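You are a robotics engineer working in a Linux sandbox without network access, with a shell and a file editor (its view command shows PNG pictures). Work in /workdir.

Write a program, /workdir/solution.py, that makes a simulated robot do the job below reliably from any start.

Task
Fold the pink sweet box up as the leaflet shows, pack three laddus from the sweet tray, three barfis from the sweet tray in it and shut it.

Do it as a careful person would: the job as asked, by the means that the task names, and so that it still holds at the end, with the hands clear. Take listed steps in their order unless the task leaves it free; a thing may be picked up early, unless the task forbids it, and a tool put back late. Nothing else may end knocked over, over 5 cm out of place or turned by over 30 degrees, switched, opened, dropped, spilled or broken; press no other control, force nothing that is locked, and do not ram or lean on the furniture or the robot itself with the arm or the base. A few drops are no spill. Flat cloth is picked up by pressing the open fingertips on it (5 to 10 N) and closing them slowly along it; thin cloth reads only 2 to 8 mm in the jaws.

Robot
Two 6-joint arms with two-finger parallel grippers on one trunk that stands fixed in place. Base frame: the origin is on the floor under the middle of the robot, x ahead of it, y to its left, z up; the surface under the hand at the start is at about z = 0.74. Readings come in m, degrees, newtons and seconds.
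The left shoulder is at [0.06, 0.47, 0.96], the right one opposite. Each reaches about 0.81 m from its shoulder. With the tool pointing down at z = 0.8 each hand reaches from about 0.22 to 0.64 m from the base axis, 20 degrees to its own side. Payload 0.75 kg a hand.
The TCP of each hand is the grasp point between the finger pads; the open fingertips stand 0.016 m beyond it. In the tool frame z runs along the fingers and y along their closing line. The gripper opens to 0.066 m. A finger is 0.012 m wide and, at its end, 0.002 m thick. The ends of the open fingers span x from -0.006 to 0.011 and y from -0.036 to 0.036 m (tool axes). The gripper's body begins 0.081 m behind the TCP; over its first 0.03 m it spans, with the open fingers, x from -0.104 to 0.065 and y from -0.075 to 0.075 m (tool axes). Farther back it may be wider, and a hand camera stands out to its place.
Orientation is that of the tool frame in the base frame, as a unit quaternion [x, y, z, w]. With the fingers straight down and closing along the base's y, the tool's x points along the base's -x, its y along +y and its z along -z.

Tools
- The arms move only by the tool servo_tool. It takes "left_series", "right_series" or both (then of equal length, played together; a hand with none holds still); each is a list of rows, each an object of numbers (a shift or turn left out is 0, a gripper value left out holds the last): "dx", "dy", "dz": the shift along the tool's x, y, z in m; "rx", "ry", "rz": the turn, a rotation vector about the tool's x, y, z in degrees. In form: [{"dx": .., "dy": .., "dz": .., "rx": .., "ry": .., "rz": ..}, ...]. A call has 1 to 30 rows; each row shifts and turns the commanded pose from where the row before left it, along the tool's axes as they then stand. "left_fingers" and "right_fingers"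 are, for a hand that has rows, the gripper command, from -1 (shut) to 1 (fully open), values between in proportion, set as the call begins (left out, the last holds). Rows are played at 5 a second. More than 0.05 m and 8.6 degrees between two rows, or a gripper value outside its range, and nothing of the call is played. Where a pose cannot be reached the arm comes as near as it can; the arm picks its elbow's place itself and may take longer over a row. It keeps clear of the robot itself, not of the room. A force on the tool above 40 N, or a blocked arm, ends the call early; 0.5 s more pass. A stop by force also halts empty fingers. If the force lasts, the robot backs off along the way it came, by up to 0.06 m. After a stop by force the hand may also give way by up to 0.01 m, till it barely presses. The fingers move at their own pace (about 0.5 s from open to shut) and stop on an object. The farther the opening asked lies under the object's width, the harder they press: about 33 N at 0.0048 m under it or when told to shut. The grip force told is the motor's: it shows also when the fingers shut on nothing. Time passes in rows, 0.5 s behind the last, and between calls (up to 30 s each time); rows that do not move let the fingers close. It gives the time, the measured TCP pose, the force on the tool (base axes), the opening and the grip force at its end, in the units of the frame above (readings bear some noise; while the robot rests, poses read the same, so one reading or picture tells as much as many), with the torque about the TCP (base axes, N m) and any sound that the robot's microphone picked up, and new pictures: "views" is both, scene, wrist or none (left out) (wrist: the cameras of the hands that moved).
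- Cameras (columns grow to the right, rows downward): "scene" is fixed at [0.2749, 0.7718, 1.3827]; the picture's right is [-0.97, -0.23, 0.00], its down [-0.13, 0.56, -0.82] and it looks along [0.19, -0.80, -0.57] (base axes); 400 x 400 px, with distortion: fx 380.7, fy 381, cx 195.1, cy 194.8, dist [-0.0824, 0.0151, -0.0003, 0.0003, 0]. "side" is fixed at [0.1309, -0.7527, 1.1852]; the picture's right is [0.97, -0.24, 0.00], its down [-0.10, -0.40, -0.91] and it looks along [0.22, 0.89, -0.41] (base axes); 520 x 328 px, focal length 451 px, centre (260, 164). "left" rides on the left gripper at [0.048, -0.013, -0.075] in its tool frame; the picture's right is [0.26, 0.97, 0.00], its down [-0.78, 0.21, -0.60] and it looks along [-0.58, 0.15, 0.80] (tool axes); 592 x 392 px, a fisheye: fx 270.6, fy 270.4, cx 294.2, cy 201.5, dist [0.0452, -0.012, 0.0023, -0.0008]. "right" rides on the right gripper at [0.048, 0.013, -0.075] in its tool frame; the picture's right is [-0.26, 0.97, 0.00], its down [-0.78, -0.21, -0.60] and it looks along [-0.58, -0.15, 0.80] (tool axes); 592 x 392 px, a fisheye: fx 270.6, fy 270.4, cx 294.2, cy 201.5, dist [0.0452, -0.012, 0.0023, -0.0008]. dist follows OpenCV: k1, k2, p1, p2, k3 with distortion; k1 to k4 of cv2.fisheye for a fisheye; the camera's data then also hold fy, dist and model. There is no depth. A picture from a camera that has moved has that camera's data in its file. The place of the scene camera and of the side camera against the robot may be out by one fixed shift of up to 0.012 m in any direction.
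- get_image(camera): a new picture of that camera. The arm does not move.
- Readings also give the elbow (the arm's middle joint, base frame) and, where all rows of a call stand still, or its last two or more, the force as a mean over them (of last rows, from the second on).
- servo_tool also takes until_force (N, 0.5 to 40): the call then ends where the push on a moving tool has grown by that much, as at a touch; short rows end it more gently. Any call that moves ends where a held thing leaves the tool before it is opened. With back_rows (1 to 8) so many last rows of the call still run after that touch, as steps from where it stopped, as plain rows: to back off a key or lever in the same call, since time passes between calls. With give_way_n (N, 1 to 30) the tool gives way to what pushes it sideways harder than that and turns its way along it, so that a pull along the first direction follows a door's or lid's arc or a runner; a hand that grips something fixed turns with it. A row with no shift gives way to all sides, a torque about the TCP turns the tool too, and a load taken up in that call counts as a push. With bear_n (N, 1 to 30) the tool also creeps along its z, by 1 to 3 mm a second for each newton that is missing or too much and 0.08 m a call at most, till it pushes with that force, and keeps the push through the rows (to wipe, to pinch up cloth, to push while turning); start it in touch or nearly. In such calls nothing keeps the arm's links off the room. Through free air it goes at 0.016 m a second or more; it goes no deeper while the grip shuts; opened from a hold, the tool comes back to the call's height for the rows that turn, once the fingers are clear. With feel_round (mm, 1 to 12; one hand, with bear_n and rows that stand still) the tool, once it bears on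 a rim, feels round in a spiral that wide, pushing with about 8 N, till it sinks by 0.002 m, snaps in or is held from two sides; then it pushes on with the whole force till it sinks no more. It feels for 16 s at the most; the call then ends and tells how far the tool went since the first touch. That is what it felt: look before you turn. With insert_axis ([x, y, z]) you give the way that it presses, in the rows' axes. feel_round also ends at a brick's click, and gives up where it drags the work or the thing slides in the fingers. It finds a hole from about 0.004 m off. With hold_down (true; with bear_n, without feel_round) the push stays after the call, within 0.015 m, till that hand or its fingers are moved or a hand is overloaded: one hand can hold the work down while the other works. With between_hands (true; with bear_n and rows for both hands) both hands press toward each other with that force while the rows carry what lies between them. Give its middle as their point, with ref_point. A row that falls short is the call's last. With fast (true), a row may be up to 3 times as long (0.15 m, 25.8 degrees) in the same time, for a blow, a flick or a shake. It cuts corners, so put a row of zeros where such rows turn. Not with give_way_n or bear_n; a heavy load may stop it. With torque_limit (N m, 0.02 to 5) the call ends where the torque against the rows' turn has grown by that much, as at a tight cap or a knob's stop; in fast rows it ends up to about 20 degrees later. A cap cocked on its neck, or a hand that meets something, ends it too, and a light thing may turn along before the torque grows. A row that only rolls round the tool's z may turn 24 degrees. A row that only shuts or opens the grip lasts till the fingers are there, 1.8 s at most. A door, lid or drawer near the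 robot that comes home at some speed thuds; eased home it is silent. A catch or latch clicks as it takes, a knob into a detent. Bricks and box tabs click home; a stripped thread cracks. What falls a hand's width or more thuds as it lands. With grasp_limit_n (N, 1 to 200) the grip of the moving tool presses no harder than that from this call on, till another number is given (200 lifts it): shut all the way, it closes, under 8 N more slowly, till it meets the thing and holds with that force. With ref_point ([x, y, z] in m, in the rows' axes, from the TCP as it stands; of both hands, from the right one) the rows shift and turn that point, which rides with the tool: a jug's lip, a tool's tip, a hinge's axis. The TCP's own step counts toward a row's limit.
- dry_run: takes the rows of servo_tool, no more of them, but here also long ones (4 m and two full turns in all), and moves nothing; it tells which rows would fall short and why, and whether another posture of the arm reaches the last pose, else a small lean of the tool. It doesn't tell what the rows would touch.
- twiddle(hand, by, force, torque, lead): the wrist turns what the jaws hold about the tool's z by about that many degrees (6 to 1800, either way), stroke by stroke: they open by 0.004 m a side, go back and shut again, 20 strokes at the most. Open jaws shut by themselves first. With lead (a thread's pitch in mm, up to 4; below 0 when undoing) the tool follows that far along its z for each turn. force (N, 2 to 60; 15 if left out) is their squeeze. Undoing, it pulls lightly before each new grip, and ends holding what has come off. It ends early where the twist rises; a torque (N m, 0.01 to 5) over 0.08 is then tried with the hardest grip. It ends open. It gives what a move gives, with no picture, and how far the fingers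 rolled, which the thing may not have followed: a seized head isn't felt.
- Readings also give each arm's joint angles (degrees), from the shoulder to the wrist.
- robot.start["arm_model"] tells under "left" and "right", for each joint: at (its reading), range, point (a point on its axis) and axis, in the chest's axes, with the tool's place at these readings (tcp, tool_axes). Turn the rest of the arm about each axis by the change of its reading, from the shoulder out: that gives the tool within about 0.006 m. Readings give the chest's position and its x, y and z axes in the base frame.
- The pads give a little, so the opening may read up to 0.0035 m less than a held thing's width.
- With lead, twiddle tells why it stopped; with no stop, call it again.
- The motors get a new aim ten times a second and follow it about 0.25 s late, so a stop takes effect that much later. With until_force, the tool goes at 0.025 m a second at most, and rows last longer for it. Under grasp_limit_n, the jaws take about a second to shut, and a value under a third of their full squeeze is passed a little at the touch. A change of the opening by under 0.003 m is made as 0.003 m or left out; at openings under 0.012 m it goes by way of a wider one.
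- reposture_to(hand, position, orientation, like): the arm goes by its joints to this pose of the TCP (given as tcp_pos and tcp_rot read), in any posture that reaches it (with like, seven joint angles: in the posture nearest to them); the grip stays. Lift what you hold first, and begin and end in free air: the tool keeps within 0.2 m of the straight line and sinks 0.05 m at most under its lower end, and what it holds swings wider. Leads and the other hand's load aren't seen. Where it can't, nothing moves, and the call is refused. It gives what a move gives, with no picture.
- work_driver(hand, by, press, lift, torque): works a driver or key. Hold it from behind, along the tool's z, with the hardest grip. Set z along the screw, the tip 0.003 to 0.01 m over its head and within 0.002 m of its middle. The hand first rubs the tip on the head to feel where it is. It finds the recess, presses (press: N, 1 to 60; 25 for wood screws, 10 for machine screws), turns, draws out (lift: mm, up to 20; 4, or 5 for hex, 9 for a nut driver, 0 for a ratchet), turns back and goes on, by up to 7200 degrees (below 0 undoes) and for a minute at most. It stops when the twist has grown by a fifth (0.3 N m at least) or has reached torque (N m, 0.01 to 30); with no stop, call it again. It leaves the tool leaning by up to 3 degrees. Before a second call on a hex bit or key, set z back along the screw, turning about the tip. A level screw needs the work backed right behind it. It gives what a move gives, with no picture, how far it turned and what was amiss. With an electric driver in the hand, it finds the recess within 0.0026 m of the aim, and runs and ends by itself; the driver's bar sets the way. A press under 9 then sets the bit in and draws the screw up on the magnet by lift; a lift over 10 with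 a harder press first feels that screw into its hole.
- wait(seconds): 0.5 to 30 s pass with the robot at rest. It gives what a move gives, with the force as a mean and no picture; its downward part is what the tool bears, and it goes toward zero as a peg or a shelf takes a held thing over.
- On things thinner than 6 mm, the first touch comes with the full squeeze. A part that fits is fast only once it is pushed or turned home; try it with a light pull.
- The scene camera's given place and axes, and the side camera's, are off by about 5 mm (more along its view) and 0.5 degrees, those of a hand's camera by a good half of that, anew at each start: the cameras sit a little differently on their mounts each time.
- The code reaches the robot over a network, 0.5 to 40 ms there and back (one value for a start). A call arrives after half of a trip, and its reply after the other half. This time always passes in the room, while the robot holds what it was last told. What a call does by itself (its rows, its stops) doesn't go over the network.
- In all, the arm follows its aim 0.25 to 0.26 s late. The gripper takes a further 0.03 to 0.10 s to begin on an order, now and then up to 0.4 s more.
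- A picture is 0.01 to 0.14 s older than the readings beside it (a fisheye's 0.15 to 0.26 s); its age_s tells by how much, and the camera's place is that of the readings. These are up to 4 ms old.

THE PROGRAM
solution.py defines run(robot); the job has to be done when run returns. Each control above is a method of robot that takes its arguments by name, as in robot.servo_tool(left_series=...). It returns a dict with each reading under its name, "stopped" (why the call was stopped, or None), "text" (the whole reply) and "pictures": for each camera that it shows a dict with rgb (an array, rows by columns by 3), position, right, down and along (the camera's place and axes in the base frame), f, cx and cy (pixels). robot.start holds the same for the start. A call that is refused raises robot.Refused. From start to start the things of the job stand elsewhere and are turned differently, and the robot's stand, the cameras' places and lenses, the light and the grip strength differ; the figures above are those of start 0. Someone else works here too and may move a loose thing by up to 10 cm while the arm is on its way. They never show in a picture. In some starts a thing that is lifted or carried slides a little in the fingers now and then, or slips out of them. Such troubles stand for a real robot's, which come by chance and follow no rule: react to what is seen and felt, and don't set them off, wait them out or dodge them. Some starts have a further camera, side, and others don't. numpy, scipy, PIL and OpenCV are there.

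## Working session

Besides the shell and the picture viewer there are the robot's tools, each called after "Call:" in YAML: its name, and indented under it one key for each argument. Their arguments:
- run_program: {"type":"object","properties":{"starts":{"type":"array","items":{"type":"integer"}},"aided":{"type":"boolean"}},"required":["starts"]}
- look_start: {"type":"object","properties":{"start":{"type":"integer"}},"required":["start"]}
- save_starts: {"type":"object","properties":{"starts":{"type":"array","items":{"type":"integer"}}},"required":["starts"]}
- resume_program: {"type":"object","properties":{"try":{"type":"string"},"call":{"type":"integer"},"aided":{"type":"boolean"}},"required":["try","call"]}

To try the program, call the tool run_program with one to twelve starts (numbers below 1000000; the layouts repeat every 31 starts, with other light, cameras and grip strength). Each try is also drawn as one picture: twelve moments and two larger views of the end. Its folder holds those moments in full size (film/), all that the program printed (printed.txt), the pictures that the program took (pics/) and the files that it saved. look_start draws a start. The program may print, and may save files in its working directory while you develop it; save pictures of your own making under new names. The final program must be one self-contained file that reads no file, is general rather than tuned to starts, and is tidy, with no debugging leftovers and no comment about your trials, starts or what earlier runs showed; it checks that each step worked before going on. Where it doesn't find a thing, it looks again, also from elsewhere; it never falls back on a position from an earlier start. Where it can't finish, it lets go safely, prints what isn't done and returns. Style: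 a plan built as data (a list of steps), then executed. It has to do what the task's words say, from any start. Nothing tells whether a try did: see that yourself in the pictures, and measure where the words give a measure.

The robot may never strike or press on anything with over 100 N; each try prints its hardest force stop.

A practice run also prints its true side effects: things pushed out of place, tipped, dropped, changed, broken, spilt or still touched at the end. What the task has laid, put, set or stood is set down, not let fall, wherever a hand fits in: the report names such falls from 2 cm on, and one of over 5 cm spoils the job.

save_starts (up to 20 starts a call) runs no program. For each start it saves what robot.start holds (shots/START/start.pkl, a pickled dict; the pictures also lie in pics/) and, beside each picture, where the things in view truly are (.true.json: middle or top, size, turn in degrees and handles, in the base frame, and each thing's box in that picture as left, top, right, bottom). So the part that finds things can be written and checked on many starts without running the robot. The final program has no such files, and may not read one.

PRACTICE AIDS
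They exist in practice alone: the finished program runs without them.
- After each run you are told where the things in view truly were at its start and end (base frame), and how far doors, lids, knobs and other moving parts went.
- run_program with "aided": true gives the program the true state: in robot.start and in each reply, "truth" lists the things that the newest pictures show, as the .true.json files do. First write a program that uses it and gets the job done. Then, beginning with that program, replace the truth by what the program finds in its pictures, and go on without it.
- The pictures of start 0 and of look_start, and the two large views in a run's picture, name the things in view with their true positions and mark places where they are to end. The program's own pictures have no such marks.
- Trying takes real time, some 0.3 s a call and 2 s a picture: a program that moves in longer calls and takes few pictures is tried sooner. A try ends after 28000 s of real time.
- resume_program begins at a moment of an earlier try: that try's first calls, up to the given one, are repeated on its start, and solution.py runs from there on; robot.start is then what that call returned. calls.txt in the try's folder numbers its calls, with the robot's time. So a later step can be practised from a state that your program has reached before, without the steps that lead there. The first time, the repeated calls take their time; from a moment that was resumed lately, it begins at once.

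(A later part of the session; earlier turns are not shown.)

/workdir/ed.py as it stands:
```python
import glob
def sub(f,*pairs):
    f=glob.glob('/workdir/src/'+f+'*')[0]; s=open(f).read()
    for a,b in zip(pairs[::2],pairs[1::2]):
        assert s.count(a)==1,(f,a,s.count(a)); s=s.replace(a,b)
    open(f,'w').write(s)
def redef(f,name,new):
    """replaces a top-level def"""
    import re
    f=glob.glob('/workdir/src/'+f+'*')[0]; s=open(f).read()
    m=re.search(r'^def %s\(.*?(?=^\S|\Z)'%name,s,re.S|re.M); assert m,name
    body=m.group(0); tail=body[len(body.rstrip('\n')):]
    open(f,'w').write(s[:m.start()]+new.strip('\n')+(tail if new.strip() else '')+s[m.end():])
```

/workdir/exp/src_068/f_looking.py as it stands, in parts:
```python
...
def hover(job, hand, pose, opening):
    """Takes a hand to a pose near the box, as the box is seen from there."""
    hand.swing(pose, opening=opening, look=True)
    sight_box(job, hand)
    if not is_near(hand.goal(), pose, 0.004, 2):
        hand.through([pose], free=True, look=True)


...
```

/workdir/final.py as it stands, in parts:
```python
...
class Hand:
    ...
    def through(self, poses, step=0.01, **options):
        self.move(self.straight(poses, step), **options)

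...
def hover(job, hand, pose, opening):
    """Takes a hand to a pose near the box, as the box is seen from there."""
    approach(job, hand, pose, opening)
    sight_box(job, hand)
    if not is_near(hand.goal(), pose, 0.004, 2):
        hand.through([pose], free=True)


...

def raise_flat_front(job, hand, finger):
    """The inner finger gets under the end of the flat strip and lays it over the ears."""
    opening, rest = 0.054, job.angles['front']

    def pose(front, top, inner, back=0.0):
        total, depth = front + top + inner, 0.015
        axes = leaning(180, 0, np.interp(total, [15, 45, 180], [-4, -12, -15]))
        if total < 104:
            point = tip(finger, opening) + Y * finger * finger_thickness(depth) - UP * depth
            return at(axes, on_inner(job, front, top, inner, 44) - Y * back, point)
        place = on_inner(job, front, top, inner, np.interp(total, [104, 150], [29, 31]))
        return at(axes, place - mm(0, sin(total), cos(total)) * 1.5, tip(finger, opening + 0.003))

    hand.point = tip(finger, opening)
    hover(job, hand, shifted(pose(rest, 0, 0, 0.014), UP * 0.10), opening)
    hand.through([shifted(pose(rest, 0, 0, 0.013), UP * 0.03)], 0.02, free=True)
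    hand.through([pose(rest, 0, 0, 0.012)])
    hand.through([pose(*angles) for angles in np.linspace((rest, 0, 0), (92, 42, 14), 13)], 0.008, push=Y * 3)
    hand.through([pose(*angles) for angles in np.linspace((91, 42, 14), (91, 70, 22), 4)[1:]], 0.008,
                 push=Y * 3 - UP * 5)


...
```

Call:
run_program:
  starts: [1,4,5,6,7,8]
  aided: true

```text
start 1: the program crashed; ended at 857 s after 342 calls; force stops 0; side effects: sw tray was pushed out of place; picture: runs/070_start1/film.png
truly, at the start (base frame, m): pink sweet box middle [0.369, 0.205, 0.741], turned -86.0 degrees; laddu middle [0.444, -0.122, 0.76], turned -69.0 degrees; pink sweet box inside top [0.37, 0.205, 0.743], turned -86.0 degrees; laddu middle [0.509, -0.084, 0.76], turned -109.0 degrees; laddu middle [0.573, -0.046, 0.76], turned -149.0 degrees; barfi middle [0.47, -0.019, 0.754], turned 122.0 degrees; barfi middle [0.534, 0.02, 0.754], turned 117.0 degrees; barfi middle [0.405, -0.057, 0.754], turned 127.0 degrees; pink sweet box right front ear middle [0.284, 0.084, 0.741], turned to -0.0 degrees (shut 90.0, open 0.0); pink sweet box front wall middle [0.277, 0.198, 0.741], turned to -0.0 degrees (shut 90.0, open 0.0); pink sweet box right side middle [0.378, 0.092, 0.741], turned to 0.0 degrees (shut 90.0, open 0.0); pink sweet box wall top middle [0.251, 0.196, 0.741], turned to -0.0 degrees (shut 90.0, open 0.0); pink sweet box inner wall middle [0.226, 0.194, 0.741], turned to 0.0 degrees (shut 90.0, open 0.0); pink sweet box right back ear middle [0.468, 0.099, 0.741], turned to 0.0 degrees (shut 90.0, open 0.0); sweet tray middle [0.489, -0.051, 0.747], turned 121.0 degrees; pink sweet box back wall middle [0.46, 0.212, 0.741], turned to -0.0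 degrees (shut 90.0, open 0.0)
truly, at the end (base frame, m): pink sweet box middle [0.323, 0.051, 0.741], turned 4.0 degrees; laddu middle [0.271, 0.077, 0.759], turned -94.0 degrees; pink sweet box inside top [0.323, 0.053, 0.743], turned 4.0 degrees; laddu middle [0.445, -0.195, 0.76], turned -128.0 degrees; laddu middle [0.522, -0.173, 0.76], turned -166.0 degrees; barfi middle [0.429, -0.123, 0.754], turned 100.0 degrees; barfi middle [0.504, -0.111, 0.754], turned 92.0 degrees; barfi middle [0.362, -0.141, 0.754], turned 98.0 degrees; pink sweet box wall top middle [0.327, -0.015, 0.787], turned to 85.6 degrees (shut 90.0, open 0.0); pink sweet box inner wall middle [0.327, -0.011, 0.765], turned to 93.5 degrees (shut 90.0, open 0.0); pink sweet box front wall middle [0.328, -0.018, 0.764], turned to 89.4 degrees (shut 90.0, open 0.0); pink sweet box left front ear middle [0.265, -0.018, 0.764], turned to 89.6 degrees (shut 90.0, open 0.0); pink sweet box right front ear middle [0.39, -0.01, 0.764], turned to 89.6 degrees (shut 90.0, open 0.0); pink sweet box lid flap middle [0.316, 0.171, 0.912], turned to 42.0 degrees (shut 90.0, open 0.0); pink sweet box left side middle [0.232, 0.046, 0.764], turned to 89.9 degrees (shut 90.0, open 0.0); pink sweet box lid middle [0.316, 0.167, 0.833], turned to 38.5 degrees (shut 90.0, open 0.0)
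truly, parts that move: pink sweet box right front ear turns from 90 (shut) to 0 (open) degrees: -0 at the start, -5.1 to 142 on the way, 89.6 at the end; pink sweet box front wall turns from 90 (shut) to 0 (open) degrees: -0 at the start, -0 to 90.7 on the way, 89.4 at the end; pink sweet box right side turns from 90 (shut) to 0 (open) degrees: 0 at the start, 0 to 136.9 on the way, 89.6 at the end; pink sweet box wall top turns from 90 (shut) to 0 (open) degrees: -0 at the start, -0 to 94 on the way, 85.6 at the end; pink sweet box inner wall turns from 90 (shut) to 0 (open) degrees: 0 at the start, 0 to 110.4 on the way, 93.5 at the end; pink sweet box right back ear turns from 90 (shut) to 0 (open) degrees: 0 at the start, -5 to 161 on the way, 93.9 at the end; pink sweet box back wall turns from 90 (shut) to 0 (open) degrees: -0 at the start, -0.7 to 90.8 on the way, 40.1 at the end; pink sweet box left front ear turns from 90 (shut) to 0 (open) degrees: -0 at the start, -9.5 to 146.4 on the way, 89.6 at the end
Traceback (most recent call last):
  File "solution.py", line 3, in run
    def run(robot): dev.main(robot,tries=3)
                    ~~~~~~~~^^^^^^^^^^^^^^^
  File "/workdir/dev.py", line 136, in main
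    try: F.run(rb)
         ~~~~~^^^^
  File "/workdir/final.py", line 2013, in run
    trouble = carry_out(job, step)
  File "/workdir/dev.py", line 134, in carry_out
    S.step=i; save(job,step.name); log('=== %d %s @%d'%(i,step.name,S.n)); return co(job,step,*a)
                                                                                  ~~^^^^^^^^^^^^^
  File "/workdir/final.py", line 2004, in carry_out
    fault = attempt(job, verify, step, trouble is not None)
  File "/workdir/final.py", line 1980, in attempt
    action(job, *arguments)
    ~~~~~~^^^^^^^^^^^^^^^^^
  File "/workdir/final.py", line 1996, in verify
    if not step.check(job):
           ~~~~~~~~~~^^^^^
  File "/workdir/final.py", line 1916, in <lambda>
    return lambda job: count_packed(job, kind) >= count
                       ~~~~~~~~~~~~^^^^^^^^^^^
  File "/workdir/final.py", line 1794, in count_packed
    view = hand.view()
  File "/workdir/final.py", line 791, in view
    tool, picture = tool_pose(self.name, self.joints()), self.job.reply['pictures'][self.name]
                                                         ~~~~~~~~~~~~~~~~~~~~~~~~~~^^^^^^^^^^^
KeyError: 'right'

start 4: the program crashed; ended at 948 s after 380 calls; force stops 0; side effects: sw tray was pushed out of place; picture: runs/070_start4/film.png
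truly, at the start (base frame, m): pink sweet box middle [0.465, 0.113, 0.741], turned -7.0 degrees; laddu middle [0.505, -0.147, 0.76], turned 24.0 degrees; pink sweet box inside top [0.465, 0.115, 0.743], turned -7.0 degrees; laddu middle [0.577, -0.168, 0.76], turned 64.0 degrees; laddu middle [0.433, -0.125, 0.76], turned -16.0 degrees; barfi middle [0.555, -0.241, 0.754], turned -100.0 degrees; barfi middle [0.411, -0.198, 0.754], turned -110.0 degrees; barfi middle [0.483, -0.219, 0.754], turned -105.0 degrees; pink sweet box left side middle [0.351, 0.127, 0.741], turned to 0.0 degrees (shut 90.0, open 0.0); pink sweet box left front ear middle [0.34, 0.034, 0.741], turned to -0.0 degrees (shut 90.0, open 0.0); pink sweet box front wall middle [0.453, 0.022, 0.741], turned to -0.0 degrees (shut 90.0, open 0.0); pink sweet box left back ear middle [0.363, 0.218, 0.741], turned to 0.0 degrees (shut 90.0, open 0.0); pink sweet box wall top middle [0.45, -0.004, 0.741], turned to -0.0 degrees (shut 90.0, open 0.0); pink sweet box inner wall middle [0.447, -0.029, 0.741], turned to 0.0 degrees (shut 90.0, open 0.0); sweet tray middle [0.494, -0.183, 0.747], turned -106.0 degrees; pink sweet box back wall middle [0.476, 0.204, 0.741], turned to -0.0 degrees (shut 90.0, open 0.0)
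truly, at the end (base frame, m): pink sweet box middle [0.323, 0.04, 0.741], turned 6.0 degrees; laddu middle [0.271, 0.067, 0.759], turned -2.0 degrees; pink sweet box inside top [0.322, 0.042, 0.743], turned 6.0 degrees; laddu middle [0.367, 0.074, 0.759], turned 37.0 degrees; laddu middle [0.321, 0.068, 0.759], turned 82.0 degrees; barfi middle [0.277, 0.023, 0.753], turned -83.0 degrees; barfi middle [0.373, 0.032, 0.753], turned -84.0 degrees; barfi middle [0.509, -0.238, 0.754], turned -87.0 degrees; pink sweet box wall top middle [0.33, -0.025, 0.787], turned to 88.4 degrees (shut 90.0, open 0.0); pink sweet box inner wall middle [0.329, -0.022, 0.765], turned to 90.7 degrees (shut 90.0, open 0.0); pink sweet box front wall middle [0.33, -0.029, 0.764], turned to 89.3 degrees (shut 90.0, open 0.0); pink sweet box right front ear middle [0.393, -0.019, 0.764], turned to 89.6 degrees (shut 90.0, open 0.0); pink sweet box left front ear middle [0.267, -0.032, 0.764], turned to 89.6 degrees (shut 90.0, open 0.0); pink sweet box lid flap middle [0.31, 0.159, 0.912], turned to 42.5 degrees (shut 90.0, open 0.0); pink sweet box left side middle [0.231, 0.03, 0.764], turned to 89.7 degrees (shut 90.0, open 0.0); pink sweet box right side middle [0.414, 0.05, 0.764], turned to 89.1 degrees (shut 90.0, open 0.0)
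truly, parts that move: pink sweet box left side turns from 90 (shut) to 0 (open) degrees: 0 at the start, 0 to 140.6 on the way, 89.7 at the end; pink sweet box left front ear turns from 90 (shut) to 0 (open) degrees: -0 at the start, -13 to 144.6 on the way, 89.6 at the end; pink sweet box front wall turns from 90 (shut) to 0 (open) degrees: -0 at the start, -0 to 90.7 on the way, 89.3 at the end; pink sweet box left back ear turns from 90 (shut) to 0 (open) degrees: 0 at the start, -12.9 to 152.8 on the way, 89.1 at the end; pink sweet box wall top turns from 90 (shut) to 0 (open) degrees: -0 at the start, -0 to 98 on the way, 88.4 at the end; pink sweet box inner wall turns from 90 (shut) to 0 (open) degrees: 0 at the start, 0 to 110.5 on the way, 90.7 at the end; pink sweet box back wall turns from 90 (shut) to 0 (open) degrees: -0 at the start, -0.3 to 90.3 on the way, 40.4 at the end; pink sweet box left lid wing turns from 90 (shut) to 0 (open) degrees: 0 at the start, 0 to 172 on the way, 102.8 at the end
Traceback (most recent call last):
  File "solution.py", line 3, in run
    def run(robot): dev.main(robot,tries=3)
                    ~~~~~~~~^^^^^^^^^^^^^^^
  File "/workdir/dev.py", line 136, in main
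    try: F.run(rb)
         ~~~~~^^^^
  File "/workdir/final.py", line 2013, in run
    trouble = carry_out(job, step)
  File "/workdir/dev.py", line 134, in carry_out
    S.step=i; save(job,step.name); log('=== %d %s @%d'%(i,step.name,S.n)); return co(job,step,*a)
                                                                                  ~~^^^^^^^^^^^^^
  File "/workdir/final.py", line 2004, in carry_out
    fault = attempt(job, verify, step, trouble is not None)
  File "/workdir/final.py", line 1980, in attempt
    action(job, *arguments)
    ~~~~~~^^^^^^^^^^^^^^^^^
  File "/workdir/final.py", line 1996, in verify
    if not step.check(job):
           ~~~~~~~~~~^^^^^
  File "/workdir/final.py", line 1916, in <lambda>
    return lambda job: count_packed(job, kind) >= count
                       ~~~~~~~~~~~~^^^^^^^^^^^
  File "/workdir/final.py", line 1794, in count_packed
    view = hand.view()
  File "/workdir/final.py", line 791, in view
    tool, picture = tool_pose(self.name, self.joints()), self.job.reply['pictures'][self.name]
                                                         ~~~~~~~~~~~~~~~~~~~~~~~~~~^^^^^^^^^^^
KeyError: 'right'

start 5: the program ran to its end; ended at 998 s after 400 calls; force stops 0; side effects: none; picture: runs/070_start5/film.png
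truly, at the start (base frame, m): pink sweet box middle [0.36, 0.084, 0.741], turned -68.0 degrees; laddu middle [0.409, -0.263, 0.76], turned 143.0 degrees; pink sweet box inside top [0.362, 0.085, 0.743], turned -68.0 degrees; laddu middle [0.393, -0.19, 0.76], turned -177.0 degrees; laddu middle [0.425, -0.336, 0.76], turned 103.0 degrees; barfi middle [0.499, -0.32, 0.754], turned 9.0 degrees; barfi middle [0.467, -0.174, 0.754], turned 19.0 degrees; barfi middle [0.483, -0.247, 0.754], turned 14.0 degrees; pink sweet box front wall middle [0.275, 0.05, 0.741], turned to -0.0 degrees (shut 90.0, open 0.0); pink sweet box right side middle [0.403, -0.022, 0.741], turned to 0.0 degrees (shut 90.0, open 0.0); sweet tray middle [0.446, -0.255, 0.747], turned 13.0 degrees; pink sweet box right front ear middle [0.316, -0.057, 0.741], turned to -0.0 degrees (shut 90.0, open 0.0); pink sweet box wall top middle [0.251, 0.04, 0.741], turned to -0.0 degrees (shut 90.0, open 0.0); pink sweet box inner wall middle [0.228, 0.03, 0.741], turned to 0.0 degrees (shut 90.0, open 0.0); pink sweet box back wall middle [0.445, 0.119, 0.741], turned to -0.0 degrees (shut 90.0, open 0.0); pink sweet box right back ear middle [0.487, 0.013, 0.741], turned to 0.0 degrees (shut 90.0, open 0.0)
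truly, at the end (base frame, m): pink sweet box middle [0.32, 0.034, 0.741], turned 4.0 degrees; laddu middle [0.268, 0.063, 0.759], turned -173.0 degrees; pink sweet box inside top [0.32, 0.036, 0.743], turned 4.0 degrees; laddu middle [0.367, 0.065, 0.759], turned 147.0 degrees; laddu middle [0.317, 0.065, 0.759], turned 109.0 degrees; barfi middle [0.269, 0.017, 0.753], turned 2.0 degrees; barfi middle [0.371, 0.023, 0.753], turned 6.0 degrees; barfi middle [0.32, 0.021, 0.753], turned 5.0 degrees; pink sweet box wall top middle [0.324, -0.032, 0.787], turned to 87.8 degrees (shut 90.0, open 0.0); pink sweet box lid flap middle [0.323, -0.023, 0.768], turned to 86.7 degrees (shut 90.0, open 0.0); pink sweet box front wall middle [0.324, -0.035, 0.764], turned to 89.3 degrees (shut 90.0, open 0.0); pink sweet box inner wall middle [0.324, -0.028, 0.765], turned to 91.3 degrees (shut 90.0, open 0.0); pink sweet box left front ear middle [0.261, -0.036, 0.764], turned to 89.6 degrees (shut 90.0, open 0.0); pink sweet box lid middle [0.319, 0.041, 0.786], turned to 92.9 degrees (shut 90.0, open 0.0); pink sweet box right front ear middle [0.387, -0.027, 0.764], turned to 89.6 degrees (shut 90.0, open 0.0); pink sweet box left lid wing middle [0.236, 0.033, 0.77], turned to 102.3 degrees (shut 90.0, open 0.0)
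truly, parts that move: pink sweet box front wall turns from 90 (shut) to 0 (open) degrees: -0 at the start, -0 to 90.7 on the way, 89.3 at the end; pink sweet box right side turns from 90 (shut) to 0 (open) degrees: 0 at the start, 0 to 137.2 on the way, 89 at the end; pink sweet box right front ear turns from 90 (shut) to 0 (open) degrees: -0 at the start, -5.8 to 137.4 on the way, 89.6 at the end; pink sweet box wall top turns from 90 (shut) to 0 (open) degrees: -0 at the start, -0 to 94 on the way, 87.8 at the end; pink sweet box inner wall turns from 90 (shut) to 0 (open) degrees: 0 at the start, 0 to 111 on the way, 91.3 at the end; pink sweet box back wall turns from 90 (shut) to 0 (open) degrees: -0 at the start, -0.9 to 90.7 on the way, 87.3 at the end; pink sweet box right back ear turns from 90 (shut) to 0 (open) degrees: 0 at the start, -5.8 to 146.1 on the way, 89.4 at the end; pink sweet box left side turns from 90 (shut) to 0 (open) degrees: 0 at the start, 0 to 137.3 on the way, 89 at the end
The box is folded, packed and shut.

start 6: the program crashed; ended at 978 s after 414 calls; force stops 0; side effects: sw tray was pushed out of place; picture: runs/070_start6/film.png
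truly, at the start (base frame, m): pink sweet box middle [0.378, 0.214, 0.741], turned -104.0 degrees; laddu middle [0.399, -0.158, 0.76], turned -90.0 degrees; pink sweet box inside top [0.38, 0.214, 0.743], turned -104.0 degrees; laddu middle [0.547, -0.131, 0.76], turned -170.0 degrees; laddu middle [0.473, -0.144, 0.76], turned -130.0 degrees; barfi middle [0.459, -0.07, 0.754], turned 101.0 degrees; barfi middle [0.533, -0.056, 0.754], turned 96.0 degrees; barfi middle [0.385, -0.083, 0.754], turned 106.0 degrees; sweet tray middle [0.466, -0.107, 0.747], turned 100.0 degrees; pink sweet box right front ear middle [0.259, 0.128, 0.741], turned to -0.0 degrees (shut 90.0, open 0.0); pink sweet box right side middle [0.35, 0.104, 0.741], turned to 0.0 degrees (shut 90.0, open 0.0); pink sweet box front wall middle [0.289, 0.237, 0.741], turned to -0.0 degrees (shut 90.0, open 0.0); pink sweet box wall top middle [0.264, 0.244, 0.741], turned to -0.0 degrees (shut 90.0, open 0.0); pink sweet box inner wall middle [0.24, 0.25, 0.741], turned to 0.0 degrees (shut 90.0, open 0.0); pink sweet box right back ear middle [0.438, 0.081, 0.741], turned to 0.0 degrees (shut 90.0, open 0.0); pink sweet box back wall middle [0.467, 0.192, 0.741], turned to -0.0 degrees (shut 90.0, open 0.0)
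truly, at the end (base frame, m): pink sweet box middle [0.334, 0.043, 0.741], turned 4.0 degrees; laddu middle [0.281, 0.069, 0.759], turned -96.0 degrees; pink sweet box inside top [0.334, 0.045, 0.743], turned 4.0 degrees; laddu middle [0.38, 0.075, 0.759], turned -138.0 degrees; laddu middle [0.498, -0.227, 0.76], turned -178.0 degrees; barfi middle [0.423, -0.153, 0.754], turned 92.0 degrees; barfi middle [0.497, -0.153, 0.754], turned 85.0 degrees; barfi middle [0.35, -0.152, 0.754], turned 95.0 degrees; pink sweet box wall top middle [0.339, -0.023, 0.787], turned to 87.8 degrees (shut 90.0, open 0.0); pink sweet box inner wall middle [0.339, -0.019, 0.765], turned to 91.3 degrees (shut 90.0, open 0.0); pink sweet box front wall middle [0.34, -0.026, 0.764], turned to 89.3 degrees (shut 90.0, open 0.0); pink sweet box right front ear middle [0.402, -0.018, 0.764], turned to 89.6 degrees (shut 90.0, open 0.0); pink sweet box left front ear middle [0.276, -0.027, 0.764], turned to 89.6 degrees (shut 90.0, open 0.0); pink sweet box right side middle [0.426, 0.05, 0.764], turned to 89.0 degrees (shut 90.0, open 0.0); pink sweet box left side middle [0.243, 0.036, 0.764], turned to 89.0 degrees (shut 90.0, open 0.0); pink sweet box lid middle [0.325, 0.164, 0.832], turned to 34.6 degrees (shut 90.0, open 0.0)
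truly, parts that move: pink sweet box right front ear turns from 90 (shut) to 0 (open) degrees: -0 at the start, -6.5 to 139.6 on the way, 89.6 at the end; pink sweet box right side turns from 90 (shut) to 0 (open) degrees: 0 at the start, 0 to 137.6 on the way, 89 at the end; pink sweet box front wall turns from 90 (shut) to 0 (open) degrees: -0 at the start, -0 to 90.5 on the way, 89.3 at the end; pink sweet box wall top turns from 90 (shut) to 0 (open) degrees: -0 at the start, -0 to 94.3 on the way, 87.8 at the end; pink sweet box inner wall turns from 90 (shut) to 0 (open) degrees: 0 at the start, 0 to 114 on the way, 91.3 at the end; pink sweet box right back ear turns from 90 (shut) to 0 (open) degrees: 0 at the start, -6.5 to 145.6 on the way, 85.7 at the end; pink sweet box back wall turns from 90 (shut) to 0 (open) degrees: -0 at the start, -0.8 to 87.8 on the way, 39.9 at the end; pink sweet box left front ear turns from 90 (shut) to 0 (open) degrees: -0 at the start, -4.9 to 143.5 on the way, 89.6 at the end
Traceback (most recent call last):
  File "solution.py", line 3, in run
    def run(robot): dev.main(robot,tries=3)
                    ~~~~~~~~^^^^^^^^^^^^^^^
  File "/workdir/dev.py", line 136, in main
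    try: F.run(rb)
         ~~~~~^^^^
  File "/workdir/final.py", line 2013, in run
    trouble = carry_out(job, step)
  File "/workdir/dev.py", line 134, in carry_out
    S.step=i; save(job,step.name); log('=== %d %s @%d'%(i,step.name,S.n)); return co(job,step,*a)
                                                                                  ~~^^^^^^^^^^^^^
  File "/workdir/final.py", line 2004, in carry_out
    fault = attempt(job, verify, step, trouble is not None)
  File "/workdir/final.py", line 1980, in attempt
    action(job, *arguments)
    ~~~~~~^^^^^^^^^^^^^^^^^
  File "/workdir/final.py", line 1996, in verify
    if not step.check(job):
           ~~~~~~~~~~^^^^^
  File "/workdir/final.py", line 1916, in <lambda>
    return lambda job: count_packed(job, kind) >= count
                       ~~~~~~~~~~~~^^^^^^^^^^^
  File "/workdir/final.py", line 1794, in count_packed
    view = hand.view()
  File "/workdir/final.py", line 791, in view
    tool, picture = tool_pose(self.name, self.joints()), self.job.reply['pictures'][self.name]
                                                         ~~~~~~~~~~~~~~~~~~~~~~~~~~^^^^^^^^^^^
KeyError: 'right'

start 7: the program crashed; ended at 929 s after 376 calls; force stops 0; side effects: sw tray was pushed out of place; picture: runs/070_start7/film.png
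truly, at the start (base frame, m): pink sweet box middle [0.358, 0.209, 0.741], turned -52.0 degrees; laddu middle [0.521, -0.16, 0.76], turned 10.0 degrees; pink sweet box inside top [0.36, 0.21, 0.743], turned -52.0 degrees; laddu middle [0.586, -0.197, 0.76], turned 50.0 degrees; laddu middle [0.456, -0.122, 0.76], turned -30.0 degrees; barfi middle [0.418, -0.188, 0.754], turned -124.0 degrees; barfi middle [0.483, -0.226, 0.754], turned -119.0 degrees; barfi middle [0.548, -0.263, 0.754], turned -114.0 degrees; pink sweet box right front ear middle [0.354, 0.061, 0.741], turned to -0.0 degrees (shut 90.0, open 0.0); pink sweet box front wall middle [0.286, 0.152, 0.741], turned to -0.0 degrees (shut 90.0, open 0.0); pink sweet box wall top middle [0.266, 0.136, 0.741], turned to -0.0 degrees (shut 90.0, open 0.0); pink sweet box right side middle [0.429, 0.119, 0.741], turned to 0.0 degrees (shut 90.0, open 0.0); pink sweet box inner wall middle [0.246, 0.121, 0.741], turned to 0.0 degrees (shut 90.0, open 0.0); pink sweet box right back ear middle [0.5, 0.175, 0.741], turned to 0.0 degrees (shut 90.0, open 0.0); pink sweet box back wall middle [0.431, 0.265, 0.741], turned to -0.0 degrees (shut 90.0, open 0.0); pink sweet box left front ear middle [0.214, 0.24, 0.741], turned to -0.0 degrees (shut 90.0, open 0.0)
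truly, at the end (base frame, m): pink sweet box middle [0.321, 0.043, 0.741], turned 4.0 degrees; laddu middle [0.271, 0.069, 0.759], turned -6.0 degrees; pink sweet box inside top [0.321, 0.045, 0.743], turned 4.0 degrees; laddu middle [0.369, 0.077, 0.759], turned 30.0 degrees; laddu middle [0.32, 0.074, 0.759], turned 76.0 degrees; barfi middle [0.275, 0.026, 0.753], turned -87.0 degrees; barfi middle [0.442, -0.228, 0.754], turned -92.0 degrees; barfi middle [0.516, -0.234, 0.754], turned -88.0 degrees; pink sweet box wall top middle [0.325, -0.023, 0.787], turned to 88.8 degrees (shut 90.0, open 0.0); pink sweet box inner wall middle [0.325, -0.019, 0.765], turned to 90.3 degrees (shut 90.0, open 0.0); pink sweet box front wall middle [0.326, -0.026, 0.764], turned to 89.3 degrees (shut 90.0, open 0.0); pink sweet box right front ear middle [0.389, -0.019, 0.764], turned to 89.6 degrees (shut 90.0, open 0.0); pink sweet box left front ear middle [0.262, -0.027, 0.764], turned to 89.6 degrees (shut 90.0, open 0.0); pink sweet box right side middle [0.413, 0.049, 0.764], turned to 89.1 degrees (shut 90.0, open 0.0); pink sweet box lid flap middle [0.314, 0.163, 0.912], turned to 42.2 degrees (shut 90.0, open 0.0); pink sweet box left side middle [0.23, 0.037, 0.764], turned to 89.8 degrees (shut 90.0, open 0.0)
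truly, parts that move: pink sweet box right front ear turns from 90 (shut) to 0 (open) degrees: -0 at the start, -4.8 to 140.1 on the way, 89.6 at the end; pink sweet box front wall turns from 90 (shut) to 0 (open) degrees: -0 at the start, -0 to 90.6 on the way, 89.3 at the end; pink sweet box wall top turns from 90 (shut) to 0 (open) degrees: -0 at the start, -0 to 97.7 on the way, 88.8 at the end; pink sweet box right side turns from 90 (shut) to 0 (open) degrees: 0 at the start, 0 to 136.7 on the way, 89.1 at the end; pink sweet box inner wall turns from 90 (shut) to 0 (open) degrees: 0 at the start, 0 to 108.9 on the way, 90.3 at the end; pink sweet box right back ear turns from 90 (shut) to 0 (open) degrees: 0 at the start, -4.7 to 158.5 on the way, 92.4 at the end; pink sweet box back wall turns from 90 (shut) to 0 (open) degrees: -0 at the start, -0.5 to 90.7 on the way, 40.7 at the end; pink sweet box left front ear turns from 90 (shut) to 0 (open) degrees: -0 at the start, -6.7 to 144.8 on the way, 89.6 at the end
Traceback (most recent call last):
  File "solution.py", line 3, in run
    def run(robot): dev.main(robot,tries=3)
                    ~~~~~~~~^^^^^^^^^^^^^^^
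  File "/workdir/dev.py", line 136, in main
    try: F.run(rb)
         ~~~~~^^^^
  File "/workdir/final.py", line 2013, in run
    trouble = carry_out(job, step)
  File "/workdir/dev.py", line 134, in carry_out
    S.step=i; save(job,step.name); log('=== %d %s @%d'%(i,step.name,S.n)); return co(job,step,*a)
                                                                                  ~~^^^^^^^^^^^^^
  File "/workdir/final.py", line 2004, in carry_out
    fault = attempt(job, verify, step, trouble is not None)
  File "/workdir/final.py", line 1980, in attempt
    action(job, *arguments)
    ~~~~~~^^^^^^^^^^^^^^^^^
  File "/workdir/final.py", line 1996, in verify
    if not step.check(job):
           ~~~~~~~~~~^^^^^
  File "/workdir/final.py", line 1916, in <lambda>
    return lambda job: count_packed(job, kind) >= count
                       ~~~~~~~~~~~~^^^^^^^^^^^
  File "/workdir/final.py", line 1794, in count_packed
    view = hand.view()
  File "/workdir/final.py", line 791, in view
    tool, picture = tool_pose(self.name, self.joints()), self.job.reply['pictures'][self.name]
                                                         ~~~~~~~~~~~~~~~~~~~~~~~~~~^^^^^^^^^^^
KeyError: 'right'

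start 8: the program crashed; ended at 869 s after 344 calls; force stops 0; side effects: sw tray was pushed out of place; picture: runs/070_start8/film.png
truly, at the start (base frame, m): pink sweet box middle [0.32, 0.178, 0.741], turned -76.0 degrees; laddu middle [0.49, -0.004, 0.76], turned 157.0 degrees; pink sweet box inside top [0.322, 0.178, 0.743], turned -76.0 degrees; laddu middle [0.473, -0.077, 0.76], turned 117.0 degrees; laddu middle [0.456, -0.15, 0.76], turned 77.0 degrees; barfi middle [0.547, -0.095, 0.754], turned -12.0 degrees; barfi middle [0.564, -0.022, 0.754], turned -7.0 degrees; barfi middle [0.53, -0.168, 0.754], turned -17.0 degrees; pink sweet box right side middle [0.348, 0.067, 0.741], turned to 0.0 degrees (shut 90.0, open 0.0); pink sweet box front wall middle [0.231, 0.155, 0.741], turned to -0.0 degrees (shut 90.0, open 0.0); pink sweet box right front ear middle [0.256, 0.044, 0.741], turned to -0.0 degrees (shut 90.0, open 0.0); pink sweet box right back ear middle [0.436, 0.089, 0.741], turned to 0.0 degrees (shut 90.0, open 0.0); pink sweet box back wall middle [0.409, 0.2, 0.741], turned to -0.0 degrees (shut 90.0, open 0.0); pink sweet box wall top middle [0.206, 0.149, 0.741], turned to -0.0 degrees (shut 90.0, open 0.0); pink sweet box inner wall middle [0.181, 0.143, 0.741], turned to 0.0 degrees (shut 90.0, open 0.0); pink sweet box left side middle [0.293, 0.288, 0.741], turned to 0.0 degrees (shut 90.0, open 0.0)
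truly, at the end (base frame, m): pink sweet box middle [0.32, 0.046, 0.741], turned 3.0 degrees; laddu middle [0.27, 0.074, 0.759], turned 3.0 degrees; pink sweet box inside top [0.32, 0.048, 0.743], turned 3.0 degrees; laddu middle [0.367, 0.078, 0.759], turned 48.0 degrees; laddu middle [0.318, 0.074, 0.759], turned 94.0 degrees; barfi middle [0.272, 0.032, 0.753], turned -86.0 degrees; barfi middle [0.519, -0.182, 0.754], turned -74.0 degrees; barfi middle [0.444, -0.202, 0.754], turned -80.0 degrees; pink sweet box wall top middle [0.323, -0.02, 0.787], turned to 88.4 degrees (shut 90.0, open 0.0); pink sweet box inner wall middle [0.323, -0.016, 0.765], turned to 90.7 degrees (shut 90.0, open 0.0); pink sweet box front wall middle [0.323, -0.023, 0.764], turned to 89.3 degrees (shut 90.0, open 0.0); pink sweet box right front ear middle [0.386, -0.017, 0.764], turned to 89.6 degrees (shut 90.0, open 0.0); pink sweet box left front ear middle [0.26, -0.023, 0.764], turned to 89.6 degrees (shut 90.0, open 0.0); pink sweet box right side middle [0.412, 0.05, 0.764], turned to 89.6 degrees (shut 90.0, open 0.0); pink sweet box lid flap middle [0.314, 0.168, 0.911], turned to 41.9 degrees (shut 90.0, open 0.0); pink sweet box left side middle [0.228, 0.042, 0.764], turned to 89.1 degrees (shut 90.0, open 0.0)
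truly, parts that move: pink sweet box right side turns from 90 (shut) to 0 (open) degrees: 0 at the start, 0 to 136.8 on the way, 89.6 at the end; pink sweet box front wall turns from 90 (shut) to 0 (open) degrees: -0 at the start, -0 to 90.6 on the way, 89.3 at the end; pink sweet box right front ear turns from 90 (shut) to 0 (open) degrees: -0 at the start, -4.9 to 135.8 on the way, 89.6 at the end; pink sweet box right back ear turns from 90 (shut) to 0 (open) degrees: 0 at the start, -4.9 to 160.6 on the way, 93.5 at the end; pink sweet box back wall turns from 90 (shut) to 0 (open) degrees: -0 at the start, -0.6 to 90.6 on the way, 40.2 at the end; pink sweet box wall top turns from 90 (shut) to 0 (open) degrees: -0 at the start, -0 to 93.9 on the way, 88.4 at the end; pink sweet box inner wall turns from 90 (shut) to 0 (open) degrees: 0 at the start, 0 to 110.2 on the way, 90.7 at the end; pink sweet box left side turns from 90 (shut) to 0 (open) degrees: 0 at the start, 0 to 137.8 on the way, 89.1 at the end
Traceback (most recent call last):
  File "solution.py", line 3, in run
    def run(robot): dev.main(robot,tries=3)
                    ~~~~~~~~^^^^^^^^^^^^^^^
  File "/workdir/dev.py", line 136, in main
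    try: F.run(rb)
         ~~~~~^^^^
  File "/workdir/final.py", line 2013, in run
    trouble = carry_out(job, step)
  File "/workdir/dev.py", line 134, in carry_out
    S.step=i; save(job,step.name); log('=== %d %s @%d'%(i,step.name,S.n)); return co(job,step,*a)
                                                                                  ~~^^^^^^^^^^^^^
  File "/workdir/final.py", line 2004, in carry_out
    fault = attempt(job, verify, step, trouble is not None)
  File "/workdir/final.py", line 1980, in attempt
    action(job, *arguments)
    ~~~~~~^^^^^^^^^^^^^^^^^
  File "/workdir/final.py", line 1996, in verify
    if not step.check(job):
           ~~~~~~~~~~^^^^^
  File "/workdir/final.py", line 1916, in <lambda>
    return lambda job: count_packed(job, kind) >= count
                       ~~~~~~~~~~~~^^^^^^^^^^^
  File "/workdir/final.py", line 1794, in count_packed
    view = hand.view()
  File "/workdir/final.py", line 791, in view
    tool, picture = tool_pose(self.name, self.joints()), self.job.reply['pictures'][self.name]
                                                         ~~~~~~~~~~~~~~~~~~~~~~~~~~^^^^^^^^^^^
KeyError: 'right'
```

```bash
cd /workdir; python - <<'E'
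from ed import *
sub('f',"hand.through([pose], free=True)","hand.through([pose], free=True, look=True)")
E
./tb 070 150 | grep -v "Error\|raise"; grep -a -h "follow_box" runs/070*/log.txt | cut -c15- | paste - - ; grep -a -h "lift_edge L9\|lift_edge R9\|lift_edge .15" runs/070*/log.txt | cut -d' ' -f4-6,8- | sed 's/\[.*\]//' | paste - - - -
```

```text
## 070_start1 
1: !! TROUBLE it does not look right afterwards 
## 070_start4 
## 070_start5 END 400 998s cpu 46 {'
12: !! TROUBLE the right hand does not hold what it should fold_front>roll_front>check_hold
12: !! TROUBLE it does not look right afterwards 
## 070_start6 
1: !! TROUBLE it does not look right afterwards 
1: !! TROUBLE it does not look right afterwards 
12: !! TROUBLE the right hand does not hold what it should fold_front>roll_front>check_hold
12: !! TROUBLE it does not look right afterwards 
12: !! TROUBLE the right hand does not hold what it should fold_front>roll_front>check_hold
12: !! TROUBLE it does not look right afterwards 
## 070_start7 
12: !! TROUBLE the right hand does not hold what it should fold_front>roll_front>check_hold
12: !! TROUBLE it does not look right afterwards 
## 070_start8 
 err 2.8,-8.1,-0.5 -> err 4.9,-5.2,0.5	 err 1.0,-6.0,-1.0 -> err 7.0,-7.8,-0.8
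 err 6.3,-0.2,-2.5 -> err 8.5,3.1,-1.4	 err 8.0,1.0,0.0 -> err 11.7,-0.0,-0.5
 err 8.1,2.2,0.8 -> err 8.3,2.5,1.0	 err 2.8,3.4,-0.6 -> err 3.7,5.8,-0.1
 err 0.0,3.0,0.0 -> err 6.1,3.1,0.2	 err -6.1,-6.4,-3.6 -> err -2.7,-1.0,-2.3
 err -3.6,0.9,-4.0 -> err -2.2,4.4,-3.3	 err -0.1,-0.8,-3.2 -> err 1.4,2.1,-2.5
 err -1.0,2.0,-1.0 -> err 4.6,-0.6,-1.3	 err -5.1,-3.5,-0.5 -> err -2.4,0.4,0.7
 err -5.5,1.8,-0.7 -> err -4.7,4.0,-0.2	 err -3.0,1.0,-1.0 -> err -1.8,2.9,-0.3
 err 0.8,-5.3,-0.7 -> err 3.1,-2.7,0.1	 err 1.0,-2.0,0.0 -> err 7.1,-2.7,-0.3
L9 e1.9,-1.3,0.9 F-17,-6,13  	L15 e-2.9,0.1,-2.4 F-14,-3,4  sL34 	R9 e-1.4,-2.4,1.0 F18,-4,10  	R15 e4.3,0.3,-6.4 F17,-3,3  sR30 
L9 e1.6,-0.3,1.2 F-15,-4,10  	L15 e-3.3,0.1,-2.9 F-13,-2,2  sL34 	R9 e-0.5,0.8,0.9 F19,-4,9  	R15 e2.9,0.9,-2.4 F19,-6,5  sR36 
L9 e2.5,-1.7,1.0 F-15,-4,11  	L15 e-3.3,-0.5,-3.0 F-13,-2,3  sL32 	R9 e-1.1,-0.9,0.8 F21,-6,9  	R15 e2.1,1.1,-2.7 F16,-4,4  sR35 
L9 e2.9,-0.8,1.2 F-13,-4,8  	L15 e-3.4,0.6,-1.5 F-12,-2,4  sL35 	R9 e-0.5,0.3,0.6 F17,-3,5  	R15 e-1.5,1.2,1.3 F15,-3,5  sR43 
L9 e1.5,-0.1,1.0 F-15,-3,8  	L15 e-2.7,0.5,-2.1 F-13,-3,3  sL35 	R9 e-0.7,-0.1,1.1 F16,-4,7  	R15 e2.8,1.3,-4.0 F17,-3,4  sR34 
L9 e1.9,0.0,1.1 F-14,-2,8  	L15 e-2.5,0.0,-1.2 F-14,-3,3  sL36 	R9 e-1.6,0.0,0.8 F16,-2,6  	R15 e4.2,0.4,-4.7 F19,-4,4  sR32 
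```

```bash
cd /workdir; f(){ ./st $1 12 12 150 | sed 's/fold_front>//; s/roll_front>/>/; s/raise_flat_front/rff/' ; }; f 070_start5 | sed -n 3,20p; echo; f 070_start7 | sed -n 3,20p; echo; f 070_start6 | sed -n 3,19p; echo; f 070_start8 | sed -n 7,19p
```

```text
    sight_box (344,132,-25.3) moved -0.1,1.5,-0.1 err 5.5,6.8,0.7 m139 s0.94
174 465s bring>shift_box>take_wall L8 e1.4,1.8,-1.6 F5,-2,-1 o37.8/0  
175 466s bring>shift_box>take_wall>grip L3 e0.4,2.1,-2.1 F4,-2,-1 o1.8/33  sR89 
176 467s bring>shift_box L3 e1.6,2.4,-1.9 F5,-1,-0 o1.8/33 [332,116,742,-21] fr12 
177 469s bring>shift_box>let_go L2 e1.4,1.3,-1.9 F4,-1,-2 o29.8/0  sR82 
178 470s bring>shift_box>let_go L3 e-0.5,2.0,-1.5 F-0,1,-3 o29.8/0  
179 473s bring>inspect>watch L15 e1.6,1.0,4.5 F3,0,-0 o65.8/0 R15 e1.8,0.7,-0.9 F-2,-2,-0 o65.7/0  
   fit_box (337,122,-20.4) err 5.0,5.7,0.6 m510 s0.90 0.1s
180 477s >take_wall>hover L14 e0.0,1.2,-2.3 F0,0,2 o37.8/0 R14 e-0.2,-0.3,-0.6 F2,2,-0 o65.7/0  
    sight_box (337,120,-20.5) moved -0.2,-1.8,-0.2 err 4.8,3.8,0.5 m62 s0.93
181 479s >take_wall L8 e-1.8,0.1,-1.0 F-2,0,1 o37.8/0  beL77 
182 480s >take_wall>grip L3 e-0.7,0.1,-0.6 F-2,1,2 o2.0/33 [331,116,742,-22] sL91 
183 481s roll_front L2 e-0.3,0.1,-0.9 F-0,-1,16 o2.0/33 [331,116,741,-22] 
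184 485s >rff>hover R15 e-0.3,2.1,0.0 F0,-3,1 o53.8/0  
    sight_box (339,118,-21.2) moved 2.3,-1.6,-0.6 err 8.1,2.2,0.8 m26 s0.68
185 486s >rff R4 e-0.6,0.4,0.0 F0,-0,2 o53.8/0  
186 488s >rff R4 e-1.1,-0.9,-1.0 F-0,-2,1 o53.8/0  
187 494s >rff R26 e0.1,2.8,4.2 F-1,-4,0 o53.8/0  

    sight_box (341,127,-24.0) moved 1.0,0.1,-0.1 err -0.3,3.9,0.0 m51 s0.87
189 494s >take_wall L8 e0.2,-1.2,0.4 F-1,-0,1 o37.8/0  
190 496s >take_wall>grip L3 e1.7,-1.3,0.8 F-2,1,1 o2.0/33 [342,121,742,-25] sL91 
191 497s roll_front L2 e2.1,-0.9,0.3 F1,-1,17 o2.0/33 [342,121,741,-25] 
192 501s >rff>hover R16 e2.2,0.0,-0.8 F0,-2,1 o53.8/0  
    sight_box (341,123,-23.5) moved 0.2,-3.4,0.4 err -1.1,2.5,1.5 m38 s0.82 m28 s0.61
193 501s >rff>hover R1 e-0.4,0.9,-2.0 F0,4,-1 o53.8/0  
194 503s >rff R4 e-0.2,-1.6,0.3 F0,-0,0 o53.8/0  
195 504s >rff R4 e0.2,-1.3,-0.3 F-1,-2,1 o53.8/0  
196 510s >rff R26 e6.2,3.4,6.2 F0,-5,2 o53.5/0 [346,127,741,-23] in12 top52 fr81 feR89 feL89 
197 511s >rff R3 e6.0,3.5,4.2 F0,-2,5 o54.0/1  top83 in14 fr79 feR94 sR86 
    follow_box err -5.1,-3.5,-0.5 -> err -2.4,0.4,0.7
198 512s roll_front R3 e4.0,-2.2,-0.5 F-1,-8,8 o41.2/1  top93 fr83 feR97 sR91 
199 513s roll_front R2 e3.9,-0.7,5.4 F-1,-10,14 o40.0/6  in20 
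200 514s roll_front R2 e4.1,0.7,9.2 F-1,-12,18 o37.2/8  top84 in36 fr84 
201 516s roll_front R2 e4.0,-1.1,-3.6 F-1,-2,5 o27.4/2 [346,127,741,-22] in56 fr88 top98 feR90 
202 517s roll_front R1 e3.8,1.4,-1.6 F1,2,6 o21.6/29 [346,127,741,-23] in62 top96 {'stopped': 'stopped in row 1 (right hand): the held thin
203 518s >renew  

    sight_box (343,129,-24.1) moved -0.8,-1.5,-0.2 err -3.4,4.0,-0.1 m78 s0.94
210 523s >take_wall L8 e-0.0,-0.0,-0.5 F-2,0,0 o38.1/0 [345,125,742,-24] beL76 
211 524s >take_wall>grip L3 e0.8,0.0,-0.6 F-1,-0,1 o2.0/22 [346,124,742,-24] sL91 beL74 
212 525s roll_front L2 e1.5,0.5,-1.0 F-0,-1,18 o2.0/22 [346,124,741,-24] 
213 529s >rff>hover R15 e1.1,-3.2,-0.3 F-1,-3,1 o54.1/0  
    sight_box (345,126,-24.6) moved 2.3,-3.4,-0.5 err -1.1,1.6,-0.6 m40 s0.52
214 530s >rff R4 e1.7,-0.1,1.1 F0,1,0 o54.1/0  
215 532s >rff R4 e0.1,-0.8,-1.5 F-0,-1,1 o54.1/0  
216 537s >rff R26 e0.2,4.1,4.8 F-1,-6,3 o54.1/0 [351,132,741,-21] in14 top58 fr75 feR86 feL89 
217 539s >rff R3 e0.3,2.4,0.5 F0,-4,6 o54.1/0  top94 fr71 feR90 sR90 
    follow_box err -6.1,-6.4,-3.6 -> err -2.7,-1.0,-2.3
218 540s roll_front R3 e-1.9,-2.0,1.8 F-1,-16,15 o41.1/3 [352,132,741,-21] top92 fr79 feR113 sR92 
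219 541s roll_front R2 e-1.0,1.3,10.3 F-1,-19,21 o41.1/6 [352,133,741,-20] 
220 542s roll_front R2 e-0.4,4.7,18.0 F-2,-19,24 o40.8/13 [353,134,741,-20] in17 top89 fr80 
221 543s roll_front R2 e-0.2,8.1,23.9 F-2,-19,25 o40.8/22  in21 top86 
222 544s roll_front R1 e-0.2,11.1,27.4 F-1,-13,26 o40.8/22 [353,135,741,-20] in25 top83 
223 546s roll_front R5 e-3.2,10.4,24.9 F-0,-1,9 o36.0/22 [351,132,741,-22] 

185 487s >rff>hover R15 e0.7,-0.8,-0.5 F-1,-3,0 o53.7/0  
    sight_box (342,128,-23.7) moved -0.4,-1.1,0.6 err 3.8,-1.3,1.3 m42 s0.72
186 489s >rff R4 e-0.8,0.6,0.4 F-1,-0,1 o53.7/0  
187 490s >rff R4 e-0.3,-2.0,-1.1 F1,-2,1 o53.7/0  
188 496s >rff R26 e6.1,2.1,5.8 F0,-6,3 o53.7/0 [341,133,741,-23] in11 top54 fr80 feR89 feL89 
189 497s >rff R3 e5.7,3.1,5.1 F1,-1,5 o54.0/1  top82 in12 feR94 sR86 
    follow_box err 0.8,-5.3,-0.7 -> err 3.1,-2.7,0.1
190 498s roll_front R2 e4.3,-2.4,0.5 F-1,-5,9 o40.5/1  top92 in15 feR99 sR91 
191 499s roll_front R2 e4.2,-0.4,7.4 F-0,-11,16 o39.6/6  in18 fr82 
192 500s roll_front R2 e4.4,1.4,13.0 F-1,-14,20 o38.4/10  top84 in30 
193 501s roll_front R2 e4.1,3.6,13.0 F-0,-6,18 o32.1/8  top56 in75 fr87 
194 502s roll_front R1 e2.6,0.1,-2.3 F-1,-3,0 o22.5/1 [340,132,742,-24] in85 top76 feR89 sR88 {'stopped': 'stopped in row 1 (right hand): t
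195 503s >renew [340,132,741,-24] 
```

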